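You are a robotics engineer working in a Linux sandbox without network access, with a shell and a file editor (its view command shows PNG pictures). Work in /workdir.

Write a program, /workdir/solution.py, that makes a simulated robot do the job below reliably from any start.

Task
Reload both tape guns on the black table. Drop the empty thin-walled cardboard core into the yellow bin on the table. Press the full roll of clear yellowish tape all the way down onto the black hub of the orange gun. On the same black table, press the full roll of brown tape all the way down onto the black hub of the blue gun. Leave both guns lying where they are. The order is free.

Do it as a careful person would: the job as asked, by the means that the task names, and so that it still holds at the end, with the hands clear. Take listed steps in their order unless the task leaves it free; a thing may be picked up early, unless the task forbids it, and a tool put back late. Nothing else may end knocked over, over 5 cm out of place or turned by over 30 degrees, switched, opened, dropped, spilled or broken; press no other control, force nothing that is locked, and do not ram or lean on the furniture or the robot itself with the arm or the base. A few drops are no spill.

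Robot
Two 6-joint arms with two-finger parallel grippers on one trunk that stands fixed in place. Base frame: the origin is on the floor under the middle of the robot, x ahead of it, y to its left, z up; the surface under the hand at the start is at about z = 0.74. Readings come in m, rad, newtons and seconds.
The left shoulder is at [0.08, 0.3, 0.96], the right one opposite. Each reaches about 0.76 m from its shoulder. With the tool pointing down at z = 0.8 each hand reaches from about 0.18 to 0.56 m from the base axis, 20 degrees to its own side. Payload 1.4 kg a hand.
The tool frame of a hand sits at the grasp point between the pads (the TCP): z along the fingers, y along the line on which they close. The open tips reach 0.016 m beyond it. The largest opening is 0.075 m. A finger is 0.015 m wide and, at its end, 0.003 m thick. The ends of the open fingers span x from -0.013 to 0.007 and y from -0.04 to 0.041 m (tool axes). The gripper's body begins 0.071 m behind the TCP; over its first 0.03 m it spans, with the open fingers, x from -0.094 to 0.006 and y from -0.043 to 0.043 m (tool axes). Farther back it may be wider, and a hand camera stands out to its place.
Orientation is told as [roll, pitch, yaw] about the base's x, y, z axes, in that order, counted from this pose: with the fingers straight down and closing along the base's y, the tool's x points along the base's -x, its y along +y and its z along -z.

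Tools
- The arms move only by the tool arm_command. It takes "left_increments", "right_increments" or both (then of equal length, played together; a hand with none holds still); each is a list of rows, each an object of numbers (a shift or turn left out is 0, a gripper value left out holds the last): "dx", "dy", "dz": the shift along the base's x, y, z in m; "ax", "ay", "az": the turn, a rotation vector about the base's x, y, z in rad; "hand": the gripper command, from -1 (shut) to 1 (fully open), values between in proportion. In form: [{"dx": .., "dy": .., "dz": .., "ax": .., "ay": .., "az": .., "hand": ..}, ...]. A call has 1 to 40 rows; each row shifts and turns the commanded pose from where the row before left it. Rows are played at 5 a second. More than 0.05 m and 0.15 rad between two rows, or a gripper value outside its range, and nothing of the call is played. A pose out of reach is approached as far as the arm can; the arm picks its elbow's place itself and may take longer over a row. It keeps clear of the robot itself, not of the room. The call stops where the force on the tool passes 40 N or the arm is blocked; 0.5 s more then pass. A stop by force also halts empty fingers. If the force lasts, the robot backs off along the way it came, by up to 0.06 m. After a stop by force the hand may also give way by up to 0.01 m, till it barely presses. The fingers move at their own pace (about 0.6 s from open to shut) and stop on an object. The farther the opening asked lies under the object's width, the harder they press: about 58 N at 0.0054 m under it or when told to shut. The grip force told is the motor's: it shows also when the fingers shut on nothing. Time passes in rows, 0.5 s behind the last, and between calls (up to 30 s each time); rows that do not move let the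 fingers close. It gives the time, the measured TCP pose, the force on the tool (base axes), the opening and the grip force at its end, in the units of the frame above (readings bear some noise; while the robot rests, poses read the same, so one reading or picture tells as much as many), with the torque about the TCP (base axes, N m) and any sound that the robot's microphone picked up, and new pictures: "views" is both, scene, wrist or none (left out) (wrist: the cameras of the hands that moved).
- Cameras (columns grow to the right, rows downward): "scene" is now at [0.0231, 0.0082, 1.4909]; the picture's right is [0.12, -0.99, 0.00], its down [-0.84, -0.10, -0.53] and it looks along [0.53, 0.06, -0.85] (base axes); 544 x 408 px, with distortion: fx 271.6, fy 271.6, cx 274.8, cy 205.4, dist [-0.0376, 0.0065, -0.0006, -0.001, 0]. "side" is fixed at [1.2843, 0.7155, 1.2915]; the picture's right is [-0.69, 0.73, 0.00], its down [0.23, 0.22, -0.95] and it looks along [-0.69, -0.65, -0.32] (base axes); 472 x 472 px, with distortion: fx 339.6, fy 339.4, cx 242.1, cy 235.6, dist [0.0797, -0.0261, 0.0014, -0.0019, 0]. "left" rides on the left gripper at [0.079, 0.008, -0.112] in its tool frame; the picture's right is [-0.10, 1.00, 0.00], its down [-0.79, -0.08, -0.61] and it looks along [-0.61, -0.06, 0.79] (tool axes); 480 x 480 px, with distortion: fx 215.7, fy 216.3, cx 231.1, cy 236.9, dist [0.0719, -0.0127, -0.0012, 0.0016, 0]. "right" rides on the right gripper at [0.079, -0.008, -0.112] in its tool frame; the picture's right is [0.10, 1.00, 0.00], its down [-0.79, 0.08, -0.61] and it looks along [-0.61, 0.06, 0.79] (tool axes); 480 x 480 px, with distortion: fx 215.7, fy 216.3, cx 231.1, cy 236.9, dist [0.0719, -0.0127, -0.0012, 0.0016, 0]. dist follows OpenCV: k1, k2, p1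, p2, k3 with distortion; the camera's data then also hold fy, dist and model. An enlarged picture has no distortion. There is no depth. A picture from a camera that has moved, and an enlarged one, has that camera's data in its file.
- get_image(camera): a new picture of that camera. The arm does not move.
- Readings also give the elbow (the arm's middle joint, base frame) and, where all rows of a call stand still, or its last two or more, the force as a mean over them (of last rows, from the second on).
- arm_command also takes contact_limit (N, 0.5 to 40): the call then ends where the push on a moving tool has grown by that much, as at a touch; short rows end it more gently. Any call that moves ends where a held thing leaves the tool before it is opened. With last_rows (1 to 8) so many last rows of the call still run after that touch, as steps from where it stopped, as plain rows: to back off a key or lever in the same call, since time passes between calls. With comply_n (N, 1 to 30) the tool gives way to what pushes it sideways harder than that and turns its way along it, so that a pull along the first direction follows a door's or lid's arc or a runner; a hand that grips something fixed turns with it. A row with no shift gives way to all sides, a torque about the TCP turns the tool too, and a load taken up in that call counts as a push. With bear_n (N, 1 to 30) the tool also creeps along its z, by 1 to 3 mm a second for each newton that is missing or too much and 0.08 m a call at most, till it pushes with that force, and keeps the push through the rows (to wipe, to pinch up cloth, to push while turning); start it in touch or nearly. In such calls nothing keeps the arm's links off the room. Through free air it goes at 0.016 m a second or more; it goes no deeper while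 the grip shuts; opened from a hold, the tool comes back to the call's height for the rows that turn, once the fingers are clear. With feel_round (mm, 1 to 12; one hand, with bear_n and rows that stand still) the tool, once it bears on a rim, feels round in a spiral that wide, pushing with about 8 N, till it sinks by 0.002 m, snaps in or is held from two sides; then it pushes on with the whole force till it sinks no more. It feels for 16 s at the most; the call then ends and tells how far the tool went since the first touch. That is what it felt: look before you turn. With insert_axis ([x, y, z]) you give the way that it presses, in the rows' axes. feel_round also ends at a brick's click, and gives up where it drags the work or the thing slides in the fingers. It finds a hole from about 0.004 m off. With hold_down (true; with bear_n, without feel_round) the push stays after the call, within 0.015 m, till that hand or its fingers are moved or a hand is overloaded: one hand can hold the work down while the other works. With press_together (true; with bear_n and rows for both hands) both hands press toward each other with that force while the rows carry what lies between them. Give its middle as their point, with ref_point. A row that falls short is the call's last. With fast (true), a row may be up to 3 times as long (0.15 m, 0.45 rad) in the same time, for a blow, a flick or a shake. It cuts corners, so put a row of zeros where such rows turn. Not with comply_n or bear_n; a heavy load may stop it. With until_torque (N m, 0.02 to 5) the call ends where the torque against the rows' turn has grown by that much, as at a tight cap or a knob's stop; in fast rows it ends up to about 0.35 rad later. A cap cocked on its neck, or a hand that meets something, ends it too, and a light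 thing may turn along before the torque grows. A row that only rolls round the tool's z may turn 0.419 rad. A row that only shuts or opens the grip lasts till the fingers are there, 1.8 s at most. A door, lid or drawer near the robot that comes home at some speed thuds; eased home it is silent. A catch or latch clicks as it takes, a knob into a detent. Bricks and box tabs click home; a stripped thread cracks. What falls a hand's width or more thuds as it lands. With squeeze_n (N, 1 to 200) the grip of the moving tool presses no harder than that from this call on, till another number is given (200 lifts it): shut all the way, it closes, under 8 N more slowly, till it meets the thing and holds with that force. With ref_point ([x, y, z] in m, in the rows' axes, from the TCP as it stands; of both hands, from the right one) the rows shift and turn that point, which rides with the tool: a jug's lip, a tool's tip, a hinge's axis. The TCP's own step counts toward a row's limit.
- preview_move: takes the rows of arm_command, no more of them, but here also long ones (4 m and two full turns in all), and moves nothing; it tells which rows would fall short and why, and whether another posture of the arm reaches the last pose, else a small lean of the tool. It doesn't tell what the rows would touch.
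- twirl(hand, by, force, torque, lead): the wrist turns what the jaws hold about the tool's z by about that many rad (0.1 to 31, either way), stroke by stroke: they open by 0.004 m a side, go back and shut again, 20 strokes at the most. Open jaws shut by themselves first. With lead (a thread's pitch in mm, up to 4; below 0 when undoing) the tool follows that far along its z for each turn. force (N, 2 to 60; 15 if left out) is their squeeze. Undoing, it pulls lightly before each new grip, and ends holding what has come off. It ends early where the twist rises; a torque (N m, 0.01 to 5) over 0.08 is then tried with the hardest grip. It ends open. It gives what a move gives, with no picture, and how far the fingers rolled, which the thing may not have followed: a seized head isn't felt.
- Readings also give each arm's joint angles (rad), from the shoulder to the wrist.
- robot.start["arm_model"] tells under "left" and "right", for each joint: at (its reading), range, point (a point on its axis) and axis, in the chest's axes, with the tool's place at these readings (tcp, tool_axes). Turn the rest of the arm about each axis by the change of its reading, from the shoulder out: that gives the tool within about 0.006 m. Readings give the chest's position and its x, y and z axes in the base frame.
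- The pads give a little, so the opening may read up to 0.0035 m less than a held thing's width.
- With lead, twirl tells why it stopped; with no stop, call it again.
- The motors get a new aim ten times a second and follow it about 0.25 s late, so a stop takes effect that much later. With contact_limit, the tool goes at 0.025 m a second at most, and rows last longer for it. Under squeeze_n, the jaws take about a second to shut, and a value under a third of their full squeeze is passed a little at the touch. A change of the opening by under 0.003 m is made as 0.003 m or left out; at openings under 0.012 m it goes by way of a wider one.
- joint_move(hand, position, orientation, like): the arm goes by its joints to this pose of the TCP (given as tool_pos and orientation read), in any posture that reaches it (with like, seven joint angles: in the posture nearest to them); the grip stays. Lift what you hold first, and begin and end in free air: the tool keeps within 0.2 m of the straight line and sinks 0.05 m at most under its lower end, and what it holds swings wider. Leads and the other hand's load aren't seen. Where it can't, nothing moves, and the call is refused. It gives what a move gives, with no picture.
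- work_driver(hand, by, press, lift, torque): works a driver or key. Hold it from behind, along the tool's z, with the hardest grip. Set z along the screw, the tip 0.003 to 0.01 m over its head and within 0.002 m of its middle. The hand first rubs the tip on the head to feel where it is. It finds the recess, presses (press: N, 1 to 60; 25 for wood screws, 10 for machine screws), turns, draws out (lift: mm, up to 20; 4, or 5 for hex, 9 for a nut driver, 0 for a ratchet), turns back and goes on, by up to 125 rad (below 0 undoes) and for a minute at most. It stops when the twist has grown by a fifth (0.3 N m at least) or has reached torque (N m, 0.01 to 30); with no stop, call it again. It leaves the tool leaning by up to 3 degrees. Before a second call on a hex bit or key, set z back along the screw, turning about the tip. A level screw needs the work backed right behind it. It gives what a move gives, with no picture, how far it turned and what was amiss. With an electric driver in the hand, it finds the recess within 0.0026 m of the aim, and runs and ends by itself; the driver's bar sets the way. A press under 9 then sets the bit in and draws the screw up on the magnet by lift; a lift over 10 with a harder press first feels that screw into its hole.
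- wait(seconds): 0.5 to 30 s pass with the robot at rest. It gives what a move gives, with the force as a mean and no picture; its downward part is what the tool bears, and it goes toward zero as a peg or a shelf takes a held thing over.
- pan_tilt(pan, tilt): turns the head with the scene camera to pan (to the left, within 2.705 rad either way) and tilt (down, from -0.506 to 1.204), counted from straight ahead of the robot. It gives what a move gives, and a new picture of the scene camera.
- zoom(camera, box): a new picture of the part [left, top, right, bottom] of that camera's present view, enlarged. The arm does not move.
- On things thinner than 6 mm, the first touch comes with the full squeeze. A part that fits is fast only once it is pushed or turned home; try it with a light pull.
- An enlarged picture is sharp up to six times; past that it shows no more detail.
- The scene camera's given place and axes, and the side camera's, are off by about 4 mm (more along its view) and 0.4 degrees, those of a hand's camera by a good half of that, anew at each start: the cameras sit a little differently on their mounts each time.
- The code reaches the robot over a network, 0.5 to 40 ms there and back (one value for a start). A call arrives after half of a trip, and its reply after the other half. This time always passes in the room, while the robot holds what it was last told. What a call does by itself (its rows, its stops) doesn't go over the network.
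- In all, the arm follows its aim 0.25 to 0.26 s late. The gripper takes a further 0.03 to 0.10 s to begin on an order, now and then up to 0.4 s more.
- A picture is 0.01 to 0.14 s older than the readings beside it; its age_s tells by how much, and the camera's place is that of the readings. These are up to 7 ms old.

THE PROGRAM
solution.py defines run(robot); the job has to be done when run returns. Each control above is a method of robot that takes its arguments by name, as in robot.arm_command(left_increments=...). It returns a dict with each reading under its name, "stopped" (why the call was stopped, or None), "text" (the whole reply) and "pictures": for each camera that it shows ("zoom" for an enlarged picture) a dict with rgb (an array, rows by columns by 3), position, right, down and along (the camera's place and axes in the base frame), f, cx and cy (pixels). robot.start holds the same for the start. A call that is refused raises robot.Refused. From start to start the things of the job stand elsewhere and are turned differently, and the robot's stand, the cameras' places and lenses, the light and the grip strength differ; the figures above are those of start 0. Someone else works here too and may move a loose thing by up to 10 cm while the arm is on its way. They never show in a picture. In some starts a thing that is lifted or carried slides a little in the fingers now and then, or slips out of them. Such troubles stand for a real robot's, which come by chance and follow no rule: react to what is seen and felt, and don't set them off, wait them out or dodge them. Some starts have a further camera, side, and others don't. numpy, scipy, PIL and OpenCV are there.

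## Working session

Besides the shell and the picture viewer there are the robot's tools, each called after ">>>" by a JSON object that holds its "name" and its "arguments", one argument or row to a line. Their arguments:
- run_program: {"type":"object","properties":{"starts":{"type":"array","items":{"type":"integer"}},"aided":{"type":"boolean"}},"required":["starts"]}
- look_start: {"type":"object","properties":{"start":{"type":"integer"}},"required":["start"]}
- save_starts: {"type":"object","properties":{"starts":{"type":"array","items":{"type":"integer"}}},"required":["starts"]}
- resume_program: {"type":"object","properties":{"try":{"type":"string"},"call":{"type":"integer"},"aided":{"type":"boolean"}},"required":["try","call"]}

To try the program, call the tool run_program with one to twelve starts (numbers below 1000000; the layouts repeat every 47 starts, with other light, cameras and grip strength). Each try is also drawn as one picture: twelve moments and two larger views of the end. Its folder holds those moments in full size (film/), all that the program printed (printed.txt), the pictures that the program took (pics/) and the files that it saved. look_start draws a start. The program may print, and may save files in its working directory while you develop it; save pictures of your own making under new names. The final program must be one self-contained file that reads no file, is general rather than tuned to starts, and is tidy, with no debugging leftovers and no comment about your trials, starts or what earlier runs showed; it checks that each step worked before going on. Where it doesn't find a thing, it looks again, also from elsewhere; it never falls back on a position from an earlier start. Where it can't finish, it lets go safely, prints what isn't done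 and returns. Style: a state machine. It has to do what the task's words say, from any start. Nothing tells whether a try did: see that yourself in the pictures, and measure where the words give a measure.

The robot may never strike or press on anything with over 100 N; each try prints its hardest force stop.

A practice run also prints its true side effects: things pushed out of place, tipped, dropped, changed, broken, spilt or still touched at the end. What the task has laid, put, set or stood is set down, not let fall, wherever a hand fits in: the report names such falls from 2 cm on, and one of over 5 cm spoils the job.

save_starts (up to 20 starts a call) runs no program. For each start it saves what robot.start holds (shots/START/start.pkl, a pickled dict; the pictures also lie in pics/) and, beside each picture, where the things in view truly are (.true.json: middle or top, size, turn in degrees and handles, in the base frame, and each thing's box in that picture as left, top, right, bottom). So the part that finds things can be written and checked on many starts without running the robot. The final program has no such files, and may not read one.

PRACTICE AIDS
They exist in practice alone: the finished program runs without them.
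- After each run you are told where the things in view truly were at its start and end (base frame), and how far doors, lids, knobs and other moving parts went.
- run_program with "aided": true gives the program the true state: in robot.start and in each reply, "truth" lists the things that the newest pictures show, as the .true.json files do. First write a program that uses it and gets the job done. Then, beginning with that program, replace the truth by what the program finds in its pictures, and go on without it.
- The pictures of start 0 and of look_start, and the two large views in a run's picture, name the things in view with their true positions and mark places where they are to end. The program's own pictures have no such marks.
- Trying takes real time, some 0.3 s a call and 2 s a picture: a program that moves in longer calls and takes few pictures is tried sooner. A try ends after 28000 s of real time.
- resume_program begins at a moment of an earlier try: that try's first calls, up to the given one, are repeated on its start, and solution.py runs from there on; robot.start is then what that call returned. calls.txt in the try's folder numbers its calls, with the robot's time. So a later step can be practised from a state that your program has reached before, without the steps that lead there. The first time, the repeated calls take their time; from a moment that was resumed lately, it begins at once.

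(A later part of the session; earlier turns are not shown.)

>>> {"name": "run_program", "arguments": {
  "starts": [631185,665328,598815,611885,648209,614577,575811,574818,664307,626677,685460,695346]
}}

```text
start 631185: the program ran to its end; ended at 215 s after 167 calls; force stops 0; side effects: none; picture: runs/050_start631185/film.png
truly, at the start (base frame, m): empty tape core middle [0.256, -0.107, 0.776], turned -80.0 degrees; parts bin middle [0.823, -0.287, 0.802], turned 149.0 degrees; clear tape roll middle [0.422, -0.415, 0.776], turned -148.0 degrees; orange tape gun hub top [0.447, -0.078, 0.746], turned -90.0 degrees; brown tape stock roll middle [0.309, 0.453, 0.776], turned -159.0 degrees; blue tape gun hub top [0.51, 0.17, 0.747], turned -90.0 degrees; orange gun wiper middle [0.446, -0.196, 0.782], turned to 0.0 degrees (shut -20.0, open 50.0); blue gun brake knob middle [0.51, 0.17, 0.823], turned to 0.0 degrees (shut 0.0, open 180.0); first clear tape length middle [0.38, -0.454, 0.776], turned to -0.0 degrees (shut 0.0, open 140.0); blue gun hub spring middle [0.528, 0.201, 0.778], slid to -0.0 (shut 0.0, open 0.004); second clear tape length middle [0.397, -0.467, 0.776], turned to -0.0 degrees (shut 0.0, open 140.0); orange gun roller middle [0.511, -0.176, 0.782], turned to -0.0 degrees (shut 0.0, open 360.0); third clear tape length middle [0.418, -0.472, 0.776], turned to 0.0 degrees (shut 0.0, open 140.0); blue gun hub middle [0.51, 0.17, 0.777], turned to -0.1 degrees (shut 0.0, open 360.0); fourth clear tape length middle [0.439, -0.47, 0.776], turned to 0.0 degrees (shut 0.0, open 140.0); orange gun tape guide middle [0.538, -0.158, 0.786], turned to -0.2 degrees (shut 0.0, open 38.0)
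truly, at the end (base frame, m): empty tape core middle [0.839, -0.312, 0.78], turned -118.0 degrees; parts bin middle [0.823, -0.287, 0.802], turned 149.0 degrees; clear tape roll middle [0.447, -0.077, 0.782], turned -141.0 degrees; orange tape gun hub top [0.446, -0.078, 0.746], turned -90.0 degrees; brown tape stock roll middle [0.51, 0.17, 0.782], turned 131.0 degrees; blue tape gun hub top [0.509, 0.169, 0.746], turned -90.0 degrees
truly, parts that move: orange gun wiper turns from -20 (shut) to 50 (open) degrees: 0 at the start, 0 to 0 on the way, 0 at the end; blue gun brake knob turns from 0 (shut) to 180 (open) degrees: 0 at the start, 0 to 0 on the way, 0 at the end; first clear tape length turns from 0 (shut) to 140 (open) degrees: -0 at the start, -0.1 to -0 on the way, -0 at the end; blue gun hub spring slides from 0 (shut) to 4 (open) mm: -0 at the start, -0 to 1.3 on the way, 1.2 at the end; second clear tape length turns from 0 (shut) to 140 (open) degrees: -0 at the start, -0 to -0 on the way, 0 at the end; orange gun roller turns from 0 (shut) to 360 (open) degrees: -0 at the start, -0 to -0 on the way, -0 at the end; third clear tape length turns from 0 (shut) to 140 (open) degrees: 0 at the start, 0 to 0 on the way, 0 at the end; blue gun hub turns from 0 (shut) to 360 (open) degrees: -0.1 at the start, -4.6 to -0.1 on the way, -4.3 at the end

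start 665328: the program ran to its end; ended at 206 s after 172 calls; force stops 0; side effects: none; picture: runs/050_start665328/film.png
truly, at the start (base frame, m): empty tape core middle [0.333, -0.112, 0.776], turned 161.0 degrees; parts bin middle [0.782, -0.205, 0.802], turned 16.0 degrees; clear tape roll middle [0.467, -0.425, 0.776], turned -85.0 degrees; orange tape gun hub top [0.447, -0.078, 0.746], turned -90.0 degrees; brown tape stock roll middle [0.49, 0.368, 0.776], turned -70.0 degrees; blue tape gun hub top [0.51, 0.17, 0.747], turned -90.0 degrees; clear tape end middle [0.46, -0.368, 0.776], turned to 0.0 degrees (shut 0.0, open 140.0); orange gun wiper middle [0.446, -0.196, 0.782], turned to 0.0 degrees (shut -20.0, open 50.0); seventh clear tape length middle [0.501, -0.378, 0.776], turned to 0.0 degrees (shut 0.0, open 140.0); blue gun brake knob middle [0.51, 0.17, 0.823], turned to 0.0 degrees (shut 0.0, open 180.0); blue gun hub spring middle [0.528, 0.201, 0.778], slid to -0.0 (shut 0.0, open 0.004); orange gun roller middle [0.511, -0.176, 0.782], turned to -0.0 degrees (shut 0.0, open 360.0); blue gun hub middle [0.51, 0.17, 0.777], turned to -0.1 degrees (shut 0.0, open 360.0); orange gun tape guide middle [0.538, -0.158, 0.786], turned to -0.2 degrees (shut 0.0, open 38.0); orange gun brake knob middle [0.447, -0.078, 0.823], turned to 0.0 degrees (shut 0.0, open 180.0); orange gun hub middle [0.447, -0.079, 0.777], turned to -0.0 degrees (shut 0.0, open 360.0)
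truly, at the end (base frame, m): empty tape core middle [0.807, -0.21, 0.78], turned 151.0 degrees; parts bin middle [0.782, -0.205, 0.802], turned 16.0 degrees; clear tape roll middle [0.447, -0.078, 0.782], turned -74.0 degrees; orange tape gun hub top [0.447, -0.078, 0.746], turned -90.0 degrees; brown tape stock roll middle [0.51, 0.17, 0.782], turned -101.0 degrees; blue tape gun hub top [0.51, 0.17, 0.746], turned -90.0 degrees
truly, parts that move: clear tape end turns from 0 (shut) to 140 (open) degrees: 0 at the start, 0 to 0 on the way, 0 at the end; orange gun wiper turns from -20 (shut) to 50 (open) degrees: 0 at the start, 0 to 0 on the way, 0 at the end; seventh clear tape length turns from 0 (shut) to 140 (open) degrees: 0 at the start, 0 to 0 on the way, 0 at the end; blue gun brake knob turns from 0 (shut) to 180 (open) degrees: 0 at the start, 0 to 0 on the way, 0 at the end; blue gun hub spring slides from 0 (shut) to 4 (open) mm: -0 at the start, -0 to 1.9 on the way, 1.2 at the end; orange gun roller turns from 0 (shut) to 360 (open) degrees: -0 at the start, -0 to -0 on the way, -0 at the end; blue gun hub turns from 0 (shut) to 360 (open) degrees: -0.1 at the start, -0.1 to 4.6 on the way, 3.9 at the end; orange gun tape guide turns from 0 (shut) to 38 (open) degrees: -0.2 at the start, -0.2 to -0.2 on the way, -0.2 at the end

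start 598815: the program ran to its end; ended at 235 s after 190 calls; force stops 0; side effects: none; picture: runs/050_start598815/film.png
truly, at the start (base frame, m): empty tape core middle [0.26, 0.007, 0.776], turned 157.0 degrees; parts bin middle [0.817, -0.282, 0.802], turned 76.0 degrees; clear tape roll middle [0.421, -0.293, 0.776], turned 67.0 degrees; orange tape gun hub top [0.447, 0.022, 0.746], turned -90.0 degrees; brown tape stock roll middle [0.447, 0.462, 0.776], turned -55.0 degrees; sixth clear tape length middle [0.364, -0.298, 0.776], turned to 0.0 degrees (shut 0.0, open 140.0); seventh clear tape length middle [0.37, -0.319, 0.776], turned to 0.0 degrees (shut 0.0, open 140.0); fifth clear tape length middle [0.366, -0.277, 0.776], turned to -0.0 degrees (shut 0.0, open 140.0); eighth clear tape length middle [0.383, -0.336, 0.776], turned to 0.0 degrees (shut 0.0, open 140.0); blue gun brake knob middle [0.51, 0.27, 0.823], turned to 0.0 degrees (shut 0.0, open 180.0); blue gun hub middle [0.51, 0.27, 0.777], turned to -0.1 degrees (shut 0.0, open 360.0); blue gun hub spring middle [0.528, 0.301, 0.778], slid to -0.0 (shut 0.0, open 0.004); blue gun wiper middle [0.509, 0.152, 0.782], turned to -0.0 degrees (shut -20.0, open 50.0); orange gun wiper middle [0.446, -0.096, 0.782], turned to 0.0 degrees (shut -20.0, open 50.0); blue gun roller middle [0.574, 0.172, 0.782], turned to 1.9 degrees (shut 0.0, open 360.0); blue gun tape guide middle [0.601, 0.19, 0.786], turned to -0.2 degrees (shut 0.0, open 38.0)
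truly, at the end (base frame, m): empty tape core middle [0.835, -0.284, 0.78], turned 120.0 degrees; parts bin middle [0.817, -0.282, 0.802], turned 77.0 degrees; clear tape roll middle [0.445, 0.02, 0.782], turned 118.0 degrees; brown tape stock roll middle [0.51, 0.271, 0.782], turned -75.0 degrees
truly, parts that move: sixth clear tape length turns from 0 (shut) to 140 (open) degrees: 0 at the start, 0 to 0 on the way, -0 at the end; seventh clear tape length turns from 0 (shut) to 140 (open) degrees: 0 at the start, 0 to 0 on the way, 0 at the end; fifth clear tape length turns from 0 (shut) to 140 (open) degrees: -0 at the start, -0 to -0 on the way, -0 at the end; eighth clear tape length turns from 0 (shut) to 140 (open) degrees: 0 at the start, 0 to 0 on the way, 0 at the end; blue gun brake knob turns from 0 (shut) to 180 (open) degrees: 0 at the start, 0 to 0 on the way, 0 at the end; blue gun hub turns from 0 (shut) to 360 (open) degrees: -0.1 at the start, -0.1 to 0.2 on the way, 0.2 at the end; blue gun hub spring slides from 0 (shut) to 4 (open) mm: -0 at the start, -0 to 1.4 on the way, 1.2 at the end; blue gun wiper turns from -20 (shut) to 50 (open) degrees: -0 at the start, -0 to -0 on the way, 0 at the end
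Setback in APPROACH: the brown tube isn't where it was.

start 611885: the program ran to its end; ended at 208 s after 174 calls; force stops 0; side effects: none; picture: runs/050_start611885/film.png
truly, at the start (base frame, m): empty tape core middle [0.232, -0.214, 0.776], turned -154.0 degrees; parts bin middle [0.664, -0.528, 0.802], turned -14.0 degrees; clear tape roll middle [0.462, -0.468, 0.776], turned -151.0 degrees; orange tape gun hub top [0.447, -0.178, 0.746], turned -90.0 degrees; brown tape stock roll middle [0.423, 0.283, 0.776], turned 8.0 degrees; blue tape gun hub top [0.51, 0.07, 0.747], turned -90.0 degrees; orange gun wiper middle [0.446, -0.296, 0.782], turned to 0.0 degrees (shut -20.0, open 50.0); orange gun brake knob middle [0.447, -0.178, 0.823], turned to 0.0 degrees (shut 0.0, open 180.0); orange gun roller middle [0.511, -0.276, 0.782], turned to -0.0 degrees (shut 0.0, open 360.0); orange gun hub middle [0.447, -0.179, 0.777], turned to -0.0 degrees (shut 0.0, open 360.0); orange gun tape guide middle [0.538, -0.258, 0.786], turned to -0.2 degrees (shut 0.0, open 38.0); orange gun hub spring middle [0.465, -0.147, 0.778], slid to -0.0 (shut 0.0, open 0.004); orange tape gun middle [0.537, -0.216, 0.782], turned -90.0 degrees; blue gun hub spring middle [0.528, 0.101, 0.778], slid to -0.0 (shut 0.0, open 0.004); blue gun brake knob middle [0.51, 0.07, 0.823], turned to 0.0 degrees (shut 0.0, open 180.0); blue gun hub middle [0.51, 0.07, 0.777], turned to -0.1 degrees (shut 0.0, open 360.0)
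truly, at the end (base frame, m): empty tape core middle [0.69, -0.535, 0.78], turned 109.0 degrees; parts bin middle [0.664, -0.528, 0.802], turned -14.0 degrees; clear tape roll middle [0.448, -0.178, 0.782], turned -138.0 degrees; brown tape stock roll middle [0.51, 0.069, 0.782], turned -31.0 degrees
truly, parts that move: orange gun wiper turns from -20 (shut) to 50 (open) degrees: 0 at the start, 0 to 0 on the way, 0 at the end; orange gun brake knob turns from 0 (shut) to 180 (open) degrees: 0 at the start, 0 to 0 on the way, 0 at the end; orange gun roller turns from 0 (shut) to 360 (open) degrees: -0 at the start, -0 to -0 on the way, -0 at the end; orange gun hub turns from 0 (shut) to 360 (open) degrees: -0 at the start, -3 to 1.2 on the way, -3 at the end; orange gun tape guide turns from 0 (shut) to 38 (open) degrees: -0.2 at the start, -0.2 to -0.2 on the way, -0.2 at the end; orange gun hub spring slides from 0 (shut) to 4 (open) mm: -0 at the start, -0 to 2.2 on the way, 1.6 at the end; blue gun hub spring slides from 0 (shut) to 4 (open) mm: -0 at the start, -0 to 2.4 on the way, 1.6 at the end; blue gun brake knob turns from 0 (shut) to 180 (open) degrees: 0 at the start, 0 to 0 on the way, 0 at the end

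start 648209: the program ran to its end; ended at 202 s after 168 calls; force stops 0; side effects: none; picture: runs/050_start648209/film.png
truly, at the start (base frame, m): empty tape core middle [0.319, -0.138, 0.776], turned 53.0 degrees; parts bin middle [0.725, -0.401, 0.802], turned 99.0 degrees; clear tape roll middle [0.423, -0.418, 0.776], turned 159.0 degrees; orange tape gun hub top [0.447, -0.128, 0.746], turned -90.0 degrees; brown tape stock roll middle [0.492, 0.367, 0.776], turned 175.0 degrees; blue tape gun hub top [0.51, 0.12, 0.747], turned -90.0 degrees; orange gun wiper middle [0.446, -0.246, 0.782], turned to 0.0 degrees (shut -20.0, open 50.0); first clear tape length middle [0.366, -0.407, 0.776], turned to -0.0 degrees (shut 0.0, open 140.0); orange gun roller middle [0.511, -0.226, 0.782], turned to -0.0 degrees (shut 0.0, open 360.0); second clear tape length middle [0.367, -0.429, 0.776], turned to -0.0 degrees (shut 0.0, open 140.0); orange gun brake knob middle [0.447, -0.128, 0.823], turned to 0.0 degrees (shut 0.0, open 180.0); orange gun tape guide middle [0.538, -0.208, 0.786], turned to -0.2 degrees (shut 0.0, open 38.0); orange gun hub middle [0.447, -0.129, 0.777], turned to -0.0 degrees (shut 0.0, open 360.0); blue gun brake knob middle [0.51, 0.12, 0.823], turned to 0.0 degrees (shut 0.0, open 180.0); blue gun hub spring middle [0.528, 0.151, 0.778], slid to -0.0 (shut 0.0, open 0.004); orange gun hub spring middle [0.465, -0.097, 0.778], slid to -0.0 (shut 0.0, open 0.004)
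truly, at the end (base frame, m): empty tape core middle [0.723, -0.401, 0.78], turned 5.0 degrees; parts bin middle [0.725, -0.401, 0.802], turned 99.0 degrees; clear tape roll middle [0.448, -0.128, 0.782], turned 179.0 degrees; orange tape gun hub top [0.447, -0.128, 0.746], turned -90.0 degrees; brown tape stock roll middle [0.51, 0.12, 0.782], turned 136.0 degrees; blue tape gun hub top [0.51, 0.12, 0.746], turned -90.0 degrees
truly, parts that move: orange gun wiper turns from -20 (shut) to 50 (open) degrees: 0 at the start, 0 to 0 on the way, 0 at the end; first clear tape length turns from 0 (shut) to 140 (open) degrees: -0 at the start, -0.1 to -0 on the way, -0 at the end; orange gun roller turns from 0 (shut) to 360 (open) degrees: -0 at the start, -0 to -0 on the way, -0 at the end; second clear tape length turns from 0 (shut) to 140 (open) degrees: -0 at the start, -0.1 to -0 on the way, -0 at the end; orange gun brake knob turns from 0 (shut) to 180 (open) degrees: 0 at the start, 0 to 0 on the way, 0 at the end; orange gun tape guide turns from 0 (shut) to 38 (open) degrees: -0.2 at the start, -0.2 to -0.2 on the way, -0.2 at the end; orange gun hub turns from 0 (shut) to 360 (open) degrees: -0 at the start, -1.3 to 0.1 on the way, -1.3 at the end; blue gun brake knob turns from 0 (shut) to 180 (open) degrees: 0 at the start, 0 to 0 on the way, 0 at the end

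start 614577: the program ran to its end; ended at 224 s after 168 calls; force stops 0; side effects: none; picture: runs/050_start614577/film.png
truly, at the start (base frame, m): empty tape core middle [0.284, -0.124, 0.776], turned -167.0 degrees; parts bin middle [0.8, -0.38, 0.802], turned 165.0 degrees; clear tape roll middle [0.429, -0.341, 0.776], turned -5.0 degrees; orange tape gun hub top [0.447, -0.078, 0.746], turned -90.0 degrees; brown tape stock roll middle [0.376, 0.442, 0.776], turned -104.0 degrees; blue tape gun hub top [0.51, 0.17, 0.747], turned -90.0 degrees; seventh clear tape length middle [0.389, -0.3, 0.776], turned to 0.0 degrees (shut 0.0, open 140.0); sixth clear tape length middle [0.407, -0.288, 0.776], turned to 0.0 degrees (shut 0.0, open 140.0); eighth clear tape length middle [0.377, -0.317, 0.776], turned to 0.0 degrees (shut 0.0, open 140.0); clear tape end middle [0.372, -0.338, 0.776], turned to 0.0 degrees (shut 0.0, open 140.0); third clear tape length middle [0.467, -0.298, 0.776], turned to 0.0 degrees (shut 0.0, open 140.0); orange gun wiper middle [0.446, -0.196, 0.782], turned to 0.0 degrees (shut -20.0, open 50.0); blue gun brake knob middle [0.51, 0.17, 0.823], turned to 0.0 degrees (shut 0.0, open 180.0); blue gun hub spring middle [0.528, 0.201, 0.778], slid to -0.0 (shut 0.0, open 0.004); orange gun roller middle [0.511, -0.176, 0.782], turned to -0.0 degrees (shut 0.0, open 360.0); blue gun hub middle [0.51, 0.17, 0.777], turned to -0.1 degrees (shut 0.0, open 360.0)
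truly, at the end (base frame, m): empty tape core middle [0.816, -0.416, 0.78], turned 159.0 degrees; parts bin middle [0.8, -0.38, 0.802], turned 165.0 degrees; clear tape roll middle [0.447, -0.079, 0.782], turned -8.0 degrees; orange tape gun hub top [0.446, -0.079, 0.746], turned -89.0 degrees; brown tape stock roll middle [0.51, 0.17, 0.782], turned -149.0 degrees
truly, parts that move: seventh clear tape length turns from 0 (shut) to 140 (open) degrees: 0 at the start, 0 to 0 on the way, -0 at the end; sixth clear tape length turns from 0 (shut) to 140 (open) degrees: 0 at the start, 0 to 0 on the way, 0 at the end; eighth clear tape length turns from 0 (shut) to 140 (open) degrees: 0 at the start, 0 to 0 on the way, 0 at the end; clear tape end turns from 0 (shut) to 140 (open) degrees: 0 at the start, 0 to 0 on the way, 0 at the end; third clear tape length turns from 0 (shut) to 140 (open) degrees: 0 at the start, 0 to 0 on the way, -0 at the end; orange gun wiper turns from -20 (shut) to 50 (open) degrees: 0 at the start, 0 to 0 on the way, 0 at the end; blue gun brake knob turns from 0 (shut) to 180 (open) degrees: 0 at the start, 0 to 0 on the way, 0 at the end; blue gun hub spring slides from 0 (shut) to 4 (open) mm: -0 at the start, -0 to 2.3 on the way, 1.6 at the end

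start 575811: the program ran to its end; ended at 226 s after 173 calls; force stops 0; side effects: none; picture: runs/050_start575811/film.png
truly, at the start (base frame, m): empty tape core middle [0.223, -0.12, 0.776], turned 60.0 degrees; parts bin middle [0.588, -0.674, 0.802], turned -68.0 degrees; clear tape roll middle [0.234, -0.517, 0.776], turned 79.0 degrees; orange tape gun hub top [0.473, -0.23, 0.746], turned -135.0 degrees; brown tape stock roll middle [0.639, 0.024, 0.776], turned -10.0 degrees; blue tape gun hub top [0.693, -0.099, 0.747], turned -135.0 degrees; orange gun wiper middle [0.389, -0.313, 0.782], turned to 0.0 degrees (shut -20.0, open 50.0); orange gun brake knob middle [0.473, -0.23, 0.823], turned to 0.0 degrees (shut 0.0, open 180.0); orange gun roller middle [0.449, -0.344, 0.782], turned to -0.0 degrees (shut 0.0, open 360.0); orange gun tape guide middle [0.481, -0.351, 0.786], turned to -0.2 degrees (shut 0.0, open 38.0); orange gun hub middle [0.472, -0.23, 0.777], turned to -0.0 degrees (shut 0.0, open 360.0); orange gun hub spring middle [0.507, -0.221, 0.778], slid to -0.0 (shut 0.0, open 0.004); orange tape gun middle [0.51, -0.32, 0.782], turned -135.0 degrees; blue gun wiper middle [0.608, -0.182, 0.782], turned to -0.0 degrees (shut -20.0, open 50.0); blue gun roller middle [0.669, -0.214, 0.782], turned to 1.9 degrees (shut 0.0, open 360.0); blue gun tape guide middle [0.701, -0.22, 0.786], turned to -0.2 degrees (shut 0.0, open 38.0)
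truly, at the end (base frame, m): empty tape core middle [0.626, -0.684, 0.78], turned -61.0 degrees; parts bin middle [0.588, -0.674, 0.802], turned -69.0 degrees; clear tape roll middle [0.473, -0.23, 0.782], turned 107.0 degrees; orange tape gun hub top [0.472, -0.23, 0.746], turned -135.0 degrees; brown tape stock roll middle [0.689, -0.101, 0.782], turned -14.0 degrees; blue tape gun hub top [0.688, -0.102, 0.746], turned -133.0 degrees; orange gun wiper middle [0.388, -0.313, 0.782], turned to 0.0 degrees (shut -20.0, open 50.0)
truly, parts that move: orange gun wiper turns from -20 (shut) to 50 (open) degrees: 0 at the start, 0 to 0 on the way, 0 at the end; orange gun brake knob turns from 0 (shut) to 180 (open) degrees: 0 at the start, 0 to 0 on the way, 0 at the end; orange gun roller turns from 0 (shut) to 360 (open) degrees: -0 at the start, -0 to -0 on the way, -0 at the end; orange gun tape guide turns from 0 (shut) to 38 (open) degrees: -0.2 at the start, -0.2 to -0.2 on the way, -0.2 at the end; orange gun hub turns from 0 (shut) to 360 (open) degrees: -0 at the start, -2 to -0 on the way, -1.9 at the end; orange gun hub spring slides from 0 (shut) to 4 (open) mm: -0 at the start, -0 to 3 on the way, 2.1 at the end; blue gun wiper turns from -20 (shut) to 50 (open) degrees: -0 at the start, -0 to -0 on the way, -0 at the end; blue gun roller turns from 0 (shut) to 360 (open) degrees: 1.9 at the start, 1.8 to 1.9 on the way, 1.8 at the end

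start 574818: the program ran to its end; ended at 246 s after 193 calls; force stops 0; side effects: none; picture: runs/050_start574818/film.png
truly, at the start (base frame, m): empty tape core middle [0.269, -0.136, 0.776], turned 72.0 degrees; parts bin middle [0.797, -0.384, 0.802], turned -99.0 degrees; clear tape roll middle [0.529, -0.275, 0.776], turned -42.0 degrees; orange tape gun hub top [0.497, -0.028, 0.746], turned -90.0 degrees; brown tape stock roll middle [0.423, 0.506, 0.776], turned 131.0 degrees; blue tape gun hub top [0.56, 0.22, 0.747], turned -90.0 degrees; clear tape end middle [0.485, -0.238, 0.776], turned to 0.0 degrees (shut 0.0, open 140.0); blue gun brake knob middle [0.56, 0.22, 0.823], turned to 0.0 degrees (shut 0.0, open 180.0); orange gun wiper middle [0.496, -0.146, 0.782], turned to 0.0 degrees (shut -20.0, open 50.0); blue gun hub middle [0.56, 0.22, 0.777], turned to -0.1 degrees (shut 0.0, open 360.0); blue gun hub spring middle [0.578, 0.251, 0.778], slid to -0.0 (shut 0.0, open 0.004); third clear tape length middle [0.585, -0.263, 0.776], turned to 0.0 degrees (shut 0.0, open 140.0); orange gun roller middle [0.561, -0.126, 0.782], turned to -0.0 degrees (shut 0.0, open 360.0); blue gun wiper middle [0.559, 0.102, 0.782], turned to -0.0 degrees (shut -20.0, open 50.0); orange gun tape guide middle [0.588, -0.108, 0.786], turned to -0.2 degrees (shut 0.0, open 38.0); orange gun brake knob middle [0.497, -0.028, 0.823], turned to 0.0 degrees (shut 0.0, open 180.0)
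truly, at the end (base frame, m): empty tape core middle [0.797, -0.379, 0.78], turned 7.0 degrees; parts bin middle [0.797, -0.384, 0.802], turned -99.0 degrees; clear tape roll middle [0.498, -0.026, 0.782], turned -63.0 degrees; orange tape gun hub top [0.498, -0.027, 0.746], turned -90.0 degrees; brown tape stock roll middle [0.56, 0.22, 0.782], turned 106.0 degrees
truly, parts that move: clear tape end turns from 0 (shut) to 140 (open) degrees: 0 at the start, 0 to 0 on the way, 0 at the end; blue gun brake knob turns from 0 (shut) to 180 (open) degrees: 0 at the start, 0 to 0 on the way, 0 at the end; orange gun wiper turns from -20 (shut) to 50 (open) degrees: 0 at the start, 0 to 0 on the way, 0 at the end; blue gun hub turns from 0 (shut) to 360 (open) degrees: -0.1 at the start, -0.3 to 0.4 on the way, 0.4 at the end; blue gun hub spring slides from 0 (shut) to 4 (open) mm: -0 at the start, -0 to 1.4 on the way, 1.2 at the end; third clear tape length turns from 0 (shut) to 140 (open) degrees: 0 at the start, 0 to 0 on the way, 0 at the end; orange gun roller turns from 0 (shut) to 360 (open) degrees: -0 at the start, -0 to -0 on the way, -0 at the end; blue gun wiper turns from -20 (shut) to 50 (open) degrees: -0 at the start, -0 to -0 on the way, 0 at the end
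Setback in APPROACH: the brown tube isn't where it was.

start 664307: the program ran to its end; ended at 208 s after 168 calls; force stops 0; side effects: none; picture: runs/050_start664307/film.png
truly, at the start (base frame, m): empty tape core middle [0.327, -0.269, 0.776], turned -10.0 degrees; parts bin middle [0.714, -0.393, 0.802], turned -3.0 degrees; clear tape roll middle [0.531, -0.355, 0.776], turned -131.0 degrees; orange tape gun hub top [0.447, -0.128, 0.746], turned -90.0 degrees; brown tape stock roll middle [0.343, 0.319, 0.776], turned -104.0 degrees; blue tape gun hub top [0.51, 0.12, 0.747], turned -90.0 degrees; orange gun wiper middle [0.446, -0.246, 0.782], turned to 0.0 degrees (shut -20.0, open 50.0); orange gun roller middle [0.511, -0.226, 0.782], turned to -0.0 degrees (shut 0.0, open 360.0); orange gun brake knob middle [0.447, -0.128, 0.823], turned to 0.0 degrees (shut 0.0, open 180.0); orange gun tape guide middle [0.538, -0.208, 0.786], turned to -0.2 degrees (shut 0.0, open 38.0); orange gun hub middle [0.447, -0.129, 0.777], turned to -0.0 degrees (shut 0.0, open 360.0); eighth clear tape length middle [0.581, -0.326, 0.776], turned to 0.0 degrees (shut 0.0, open 140.0); blue gun brake knob middle [0.51, 0.12, 0.823], turned to 0.0 degrees (shut 0.0, open 180.0); blue gun hub spring middle [0.528, 0.151, 0.778], slid to -0.0 (shut 0.0, open 0.004); orange gun hub spring middle [0.465, -0.097, 0.778], slid to -0.0 (shut 0.0, open 0.004); blue gun hub middle [0.51, 0.12, 0.777], turned to -0.1 degrees (shut 0.0, open 360.0)
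truly, at the end (base frame, m): empty tape core middle [0.742, -0.366, 0.78], turned -48.0 degrees; parts bin middle [0.714, -0.393, 0.802], turned -3.0 degrees; clear tape roll middle [0.446, -0.128, 0.782], turned -134.0 degrees; brown tape stock roll middle [0.51, 0.12, 0.782], turned -118.0 degrees; blue tape gun hub top [0.51, 0.12, 0.746], turned -90.0 degrees
truly, parts that move: orange gun wiper turns from -20 (shut) to 50 (open) degrees: 0 at the start, 0 to 0 on the way, 0 at the end; orange gun roller turns from 0 (shut) to 360 (open) degrees: -0 at the start, -0 to -0 on the way, -0 at the end; orange gun brake knob turns from 0 (shut) to 180 (open) degrees: 0 at the start, 0 to 0 on the way, 0 at the end; orange gun tape guide turns from 0 (shut) to 38 (open) degrees: -0.2 at the start, -0.2 to -0.2 on the way, -0.2 at the end; orange gun hub turns from 0 (shut) to 360 (open) degrees: -0 at the start, -0 to 3.4 on the way, 0.5 at the end; eighth clear tape length turns from 0 (shut) to 140 (open) degrees: 0 at the start, 0 to 0 on the way, 0 at the end; blue gun brake knob turns from 0 (shut) to 180 (open) degrees: 0 at the start, 0 to 0 on the way, 0 at the end; blue gun hub spring slides from 0 (shut) to 4 (open) mm: -0 at the start, -0 to 2.3 on the way, 1.8 at the end

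start 626677: the program ran to its end; ended at 202 s after 166 calls; force stops 0; side effects: none; picture: runs/050_start626677/film.png
truly, at the start (base frame, m): empty tape core middle [0.348, -0.191, 0.776], turned -8.0 degrees; parts bin middle [0.679, -0.482, 0.802], turned 146.0 degrees; clear tape roll middle [0.347, -0.405, 0.776], turned -46.0 degrees; orange tape gun hub top [0.447, -0.128, 0.746], turned -90.0 degrees; brown tape stock roll middle [0.546, 0.272, 0.776], turned 33.0 degrees; blue tape gun hub top [0.51, 0.12, 0.747], turned -90.0 degrees; orange gun wiper middle [0.446, -0.246, 0.782], turned to 0.0 degrees (shut -20.0, open 50.0); sixth clear tape length middle [0.364, -0.35, 0.776], turned to 0.0 degrees (shut 0.0, open 140.0); seventh clear tape length middle [0.343, -0.348, 0.776], turned to 0.0 degrees (shut 0.0, open 140.0); eighth clear tape length middle [0.322, -0.353, 0.776], turned to 0.0 degrees (shut 0.0, open 140.0); clear tape end middle [0.305, -0.366, 0.776], turned to 0.0 degrees (shut 0.0, open 140.0); second clear tape length middle [0.403, -0.419, 0.776], turned to -0.0 degrees (shut 0.0, open 140.0); orange gun roller middle [0.511, -0.226, 0.782], turned to -0.0 degrees (shut 0.0, open 360.0); first clear tape length middle [0.394, -0.438, 0.776], turned to -0.0 degrees (shut 0.0, open 140.0); orange gun brake knob middle [0.447, -0.128, 0.823], turned to 0.0 degrees (shut 0.0, open 180.0); orange gun tape guide middle [0.538, -0.208, 0.786], turned to -0.2 degrees (shut 0.0, open 38.0)
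truly, at the end (base frame, m): empty tape core middle [0.717, -0.455, 0.78], turned -43.0 degrees; parts bin middle [0.679, -0.482, 0.802], turned 146.0 degrees; clear tape roll middle [0.447, -0.128, 0.782], turned -38.0 degrees; orange tape gun hub top [0.446, -0.129, 0.746], turned -90.0 degrees; brown tape stock roll middle [0.51, 0.12, 0.782], turned 14.0 degrees
truly, parts that move: orange gun wiper turns from -20 (shut) to 50 (open) degrees: 0 at the start, 0 to 0 on the way, 0 at the end; sixth clear tape length turns from 0 (shut) to 140 (open) degrees: 0 at the start, 0 to 0 on the way, 0 at the end; seventh clear tape length turns from 0 (shut) to 140 (open) degrees: 0 at the start, 0 to 0 on the way, 0 at the end; eighth clear tape length turns from 0 (shut) to 140 (open) degrees: 0 at the start, 0 to 0 on the way, 0 at the end; clear tape end turns from 0 (shut) to 140 (open) degrees: 0 at the start, 0 to 0 on the way, 0 at the end; second clear tape length turns from 0 (shut) to 140 (open) degrees: -0 at the start, -0 to -0 on the way, 0 at the end; orange gun roller turns from 0 (shut) to 360 (open) degrees: -0 at the start, -0 to -0 on the way, -0 at the end; first clear tape length turns from 0 (shut) to 140 (open) degrees: -0 at the start, -0 to -0 on the way, 0 at the end

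start 685460: the program ran to its end; ended at 210 s after 172 calls; force stops 0; side effects: none; picture: runs/050_start685460/film.png
truly, at the start (base frame, m): empty tape core middle [0.266, -0.125, 0.776], turned 64.0 degrees; parts bin middle [0.717, -0.407, 0.802], turned -5.0 degrees; clear tape roll middle [0.459, -0.438, 0.776], turned -73.0 degrees; orange tape gun hub top [0.497, -0.128, 0.746], turned -90.0 degrees; brown tape stock roll middle [0.43, 0.325, 0.776], turned -16.0 degrees; blue tape gun hub top [0.56, 0.12, 0.747], turned -90.0 degrees; clear tape end middle [0.44, -0.384, 0.776], turned to 0.0 degrees (shut 0.0, open 140.0); eighth clear tape length middle [0.461, -0.381, 0.776], turned to 0.0 degrees (shut 0.0, open 140.0); orange gun wiper middle [0.496, -0.246, 0.782], turned to 0.0 degrees (shut -20.0, open 50.0); orange gun brake knob middle [0.497, -0.128, 0.823], turned to 0.0 degrees (shut 0.0, open 180.0); orange gun roller middle [0.561, -0.226, 0.782], turned to -0.0 degrees (shut 0.0, open 360.0); orange gun hub middle [0.497, -0.129, 0.777], turned to -0.0 degrees (shut 0.0, open 360.0); third clear tape length middle [0.513, -0.457, 0.776], turned to 0.0 degrees (shut 0.0, open 140.0); orange gun tape guide middle [0.588, -0.208, 0.786], turned to -0.2 degrees (shut 0.0, open 38.0); second clear tape length middle [0.502, -0.476, 0.776], turned to -0.0 degrees (shut 0.0, open 140.0); first clear tape length middle [0.486, -0.489, 0.776], turned to -0.0 degrees (shut 0.0, open 140.0)
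truly, at the end (base frame, m): empty tape core middle [0.742, -0.38, 0.78], turned -6.0 degrees; parts bin middle [0.717, -0.407, 0.802], turned -5.0 degrees; clear tape roll middle [0.497, -0.128, 0.782], turned -69.0 degrees; orange tape gun hub top [0.497, -0.129, 0.746], turned -90.0 degrees; brown tape stock roll middle [0.56, 0.119, 0.782], turned -35.0 degrees; blue tape gun hub top [0.559, 0.119, 0.746], turned -89.0 degrees
truly, parts that move: clear tape end turns from 0 (shut) to 140 (open) degrees: 0 at the start, 0 to 0 on the way, 0 at the end; eighth clear tape length turns from 0 (shut) to 140 (open) degrees: 0 at the start, 0 to 0 on the way, 0 at the end; orange gun wiper turns from -20 (shut) to 50 (open) degrees: 0 at the start, 0 to 0 on the way, 0 at the end; orange gun brake knob turns from 0 (shut) to 180 (open) degrees: 0 at the start, 0 to 0 on the way, 0 at the end; orange gun roller turns from 0 (shut) to 360 (open) degrees: -0 at the start, -0 to -0 on the way, -0 at the end; orange gun hub turns from 0 (shut) to 360 (open) degrees: -0 at the start, -8.8 to -0 on the way, -8.8 at the end; third clear tape length turns from 0 (shut) to 140 (open) degrees: 0 at the start, 0 to 0 on the way, 0 at the end; orange gun tape guide turns from 0 (shut) to 38 (open) degrees: -0.2 at the start, -0.2 to -0.2 on the way, -0.2 at the end

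start 695346: the program ran to its end; ended at 241 s after 193 calls; force stops 0; side effects: none; picture: runs/050_start695346/film.png
truly, at the start (base frame, m): empty tape core middle [0.25, -0.204, 0.776], turned -101.0 degrees; parts bin middle [0.801, -0.362, 0.802], turned 86.0 degrees; clear tape roll middle [0.386, -0.385, 0.776], turned -31.0 degrees; orange tape gun hub top [0.497, -0.128, 0.746], turned -90.0 degrees; brown tape stock roll middle [0.498, 0.277, 0.776], turned 18.0 degrees; blue tape gun hub top [0.56, 0.12, 0.747], turned -90.0 degrees; seventh clear tape length middle [0.368, -0.331, 0.776], turned to 0.0 degrees (shut 0.0, open 140.0); eighth clear tape length middle [0.349, -0.341, 0.776], turned to 0.0 degrees (shut 0.0, open 140.0); third clear tape length middle [0.439, -0.363, 0.776], turned to 0.0 degrees (shut 0.0, open 140.0); clear tape end middle [0.335, -0.358, 0.776], turned to 0.0 degrees (shut 0.0, open 140.0); orange gun wiper middle [0.496, -0.246, 0.782], turned to 0.0 degrees (shut -20.0, open 50.0); orange gun roller middle [0.561, -0.226, 0.782], turned to -0.0 degrees (shut 0.0, open 360.0); orange gun brake knob middle [0.497, -0.128, 0.823], turned to 0.0 degrees (shut 0.0, open 180.0); orange gun hub middle [0.497, -0.129, 0.777], turned to -0.0 degrees (shut 0.0, open 360.0); orange gun tape guide middle [0.588, -0.208, 0.786], turned to -0.2 degrees (shut 0.0, open 38.0); blue gun brake knob middle [0.56, 0.12, 0.823], turned to 0.0 degrees (shut 0.0, open 180.0)
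truly, at the end (base frame, m): empty tape core middle [0.834, -0.391, 0.78], turned -137.0 degrees; parts bin middle [0.801, -0.362, 0.802], turned 86.0 degrees; clear tape roll middle [0.497, -0.128, 0.782], turned -37.0 degrees; orange tape gun hub top [0.497, -0.129, 0.746], turned -90.0 degrees; brown tape stock roll middle [0.56, 0.121, 0.782], turned 16.0 degrees; blue tape gun hub top [0.56, 0.12, 0.746], turned -90.0 degrees
truly, parts that move: seventh clear tape length turns from 0 (shut) to 140 (open) degrees: 0 at the start, 0 to 0 on the way, 0 at the end; eighth clear tape length turns from 0 (shut) to 140 (open) degrees: 0 at the start, 0 to 0 on the way, 0 at the end; third clear tape length turns from 0 (shut) to 140 (open) degrees: 0 at the start, 0 to 0 on the way, 0 at the end; clear tape end turns from 0 (shut) to 140 (open) degrees: 0 at the start, 0 to 0 on the way, 0 at the end; orange gun wiper turns from -20 (shut) to 50 (open) degrees: 0 at the start, 0 to 0 on the way, 0 at the end; orange gun roller turns from 0 (shut) to 360 (open) degrees: -0 at the start, -0 to -0 on the way, -0 at the end; orange gun brake knob turns from 0 (shut) to 180 (open) degrees: 0 at the start, 0 to 0 on the way, 0 at the end; orange gun hub turns from 0 (shut) to 360 (open) degrees: -0 at the start, -7.1 to -0 on the way, -7 at the end
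Setback in GRASP: the clear tube isn't in the hand.
Setback in RECOVER: the right arm stopped: stopped in row 1 (right hand): the held thing left the tool; the commanded pose is now the measured one.
```

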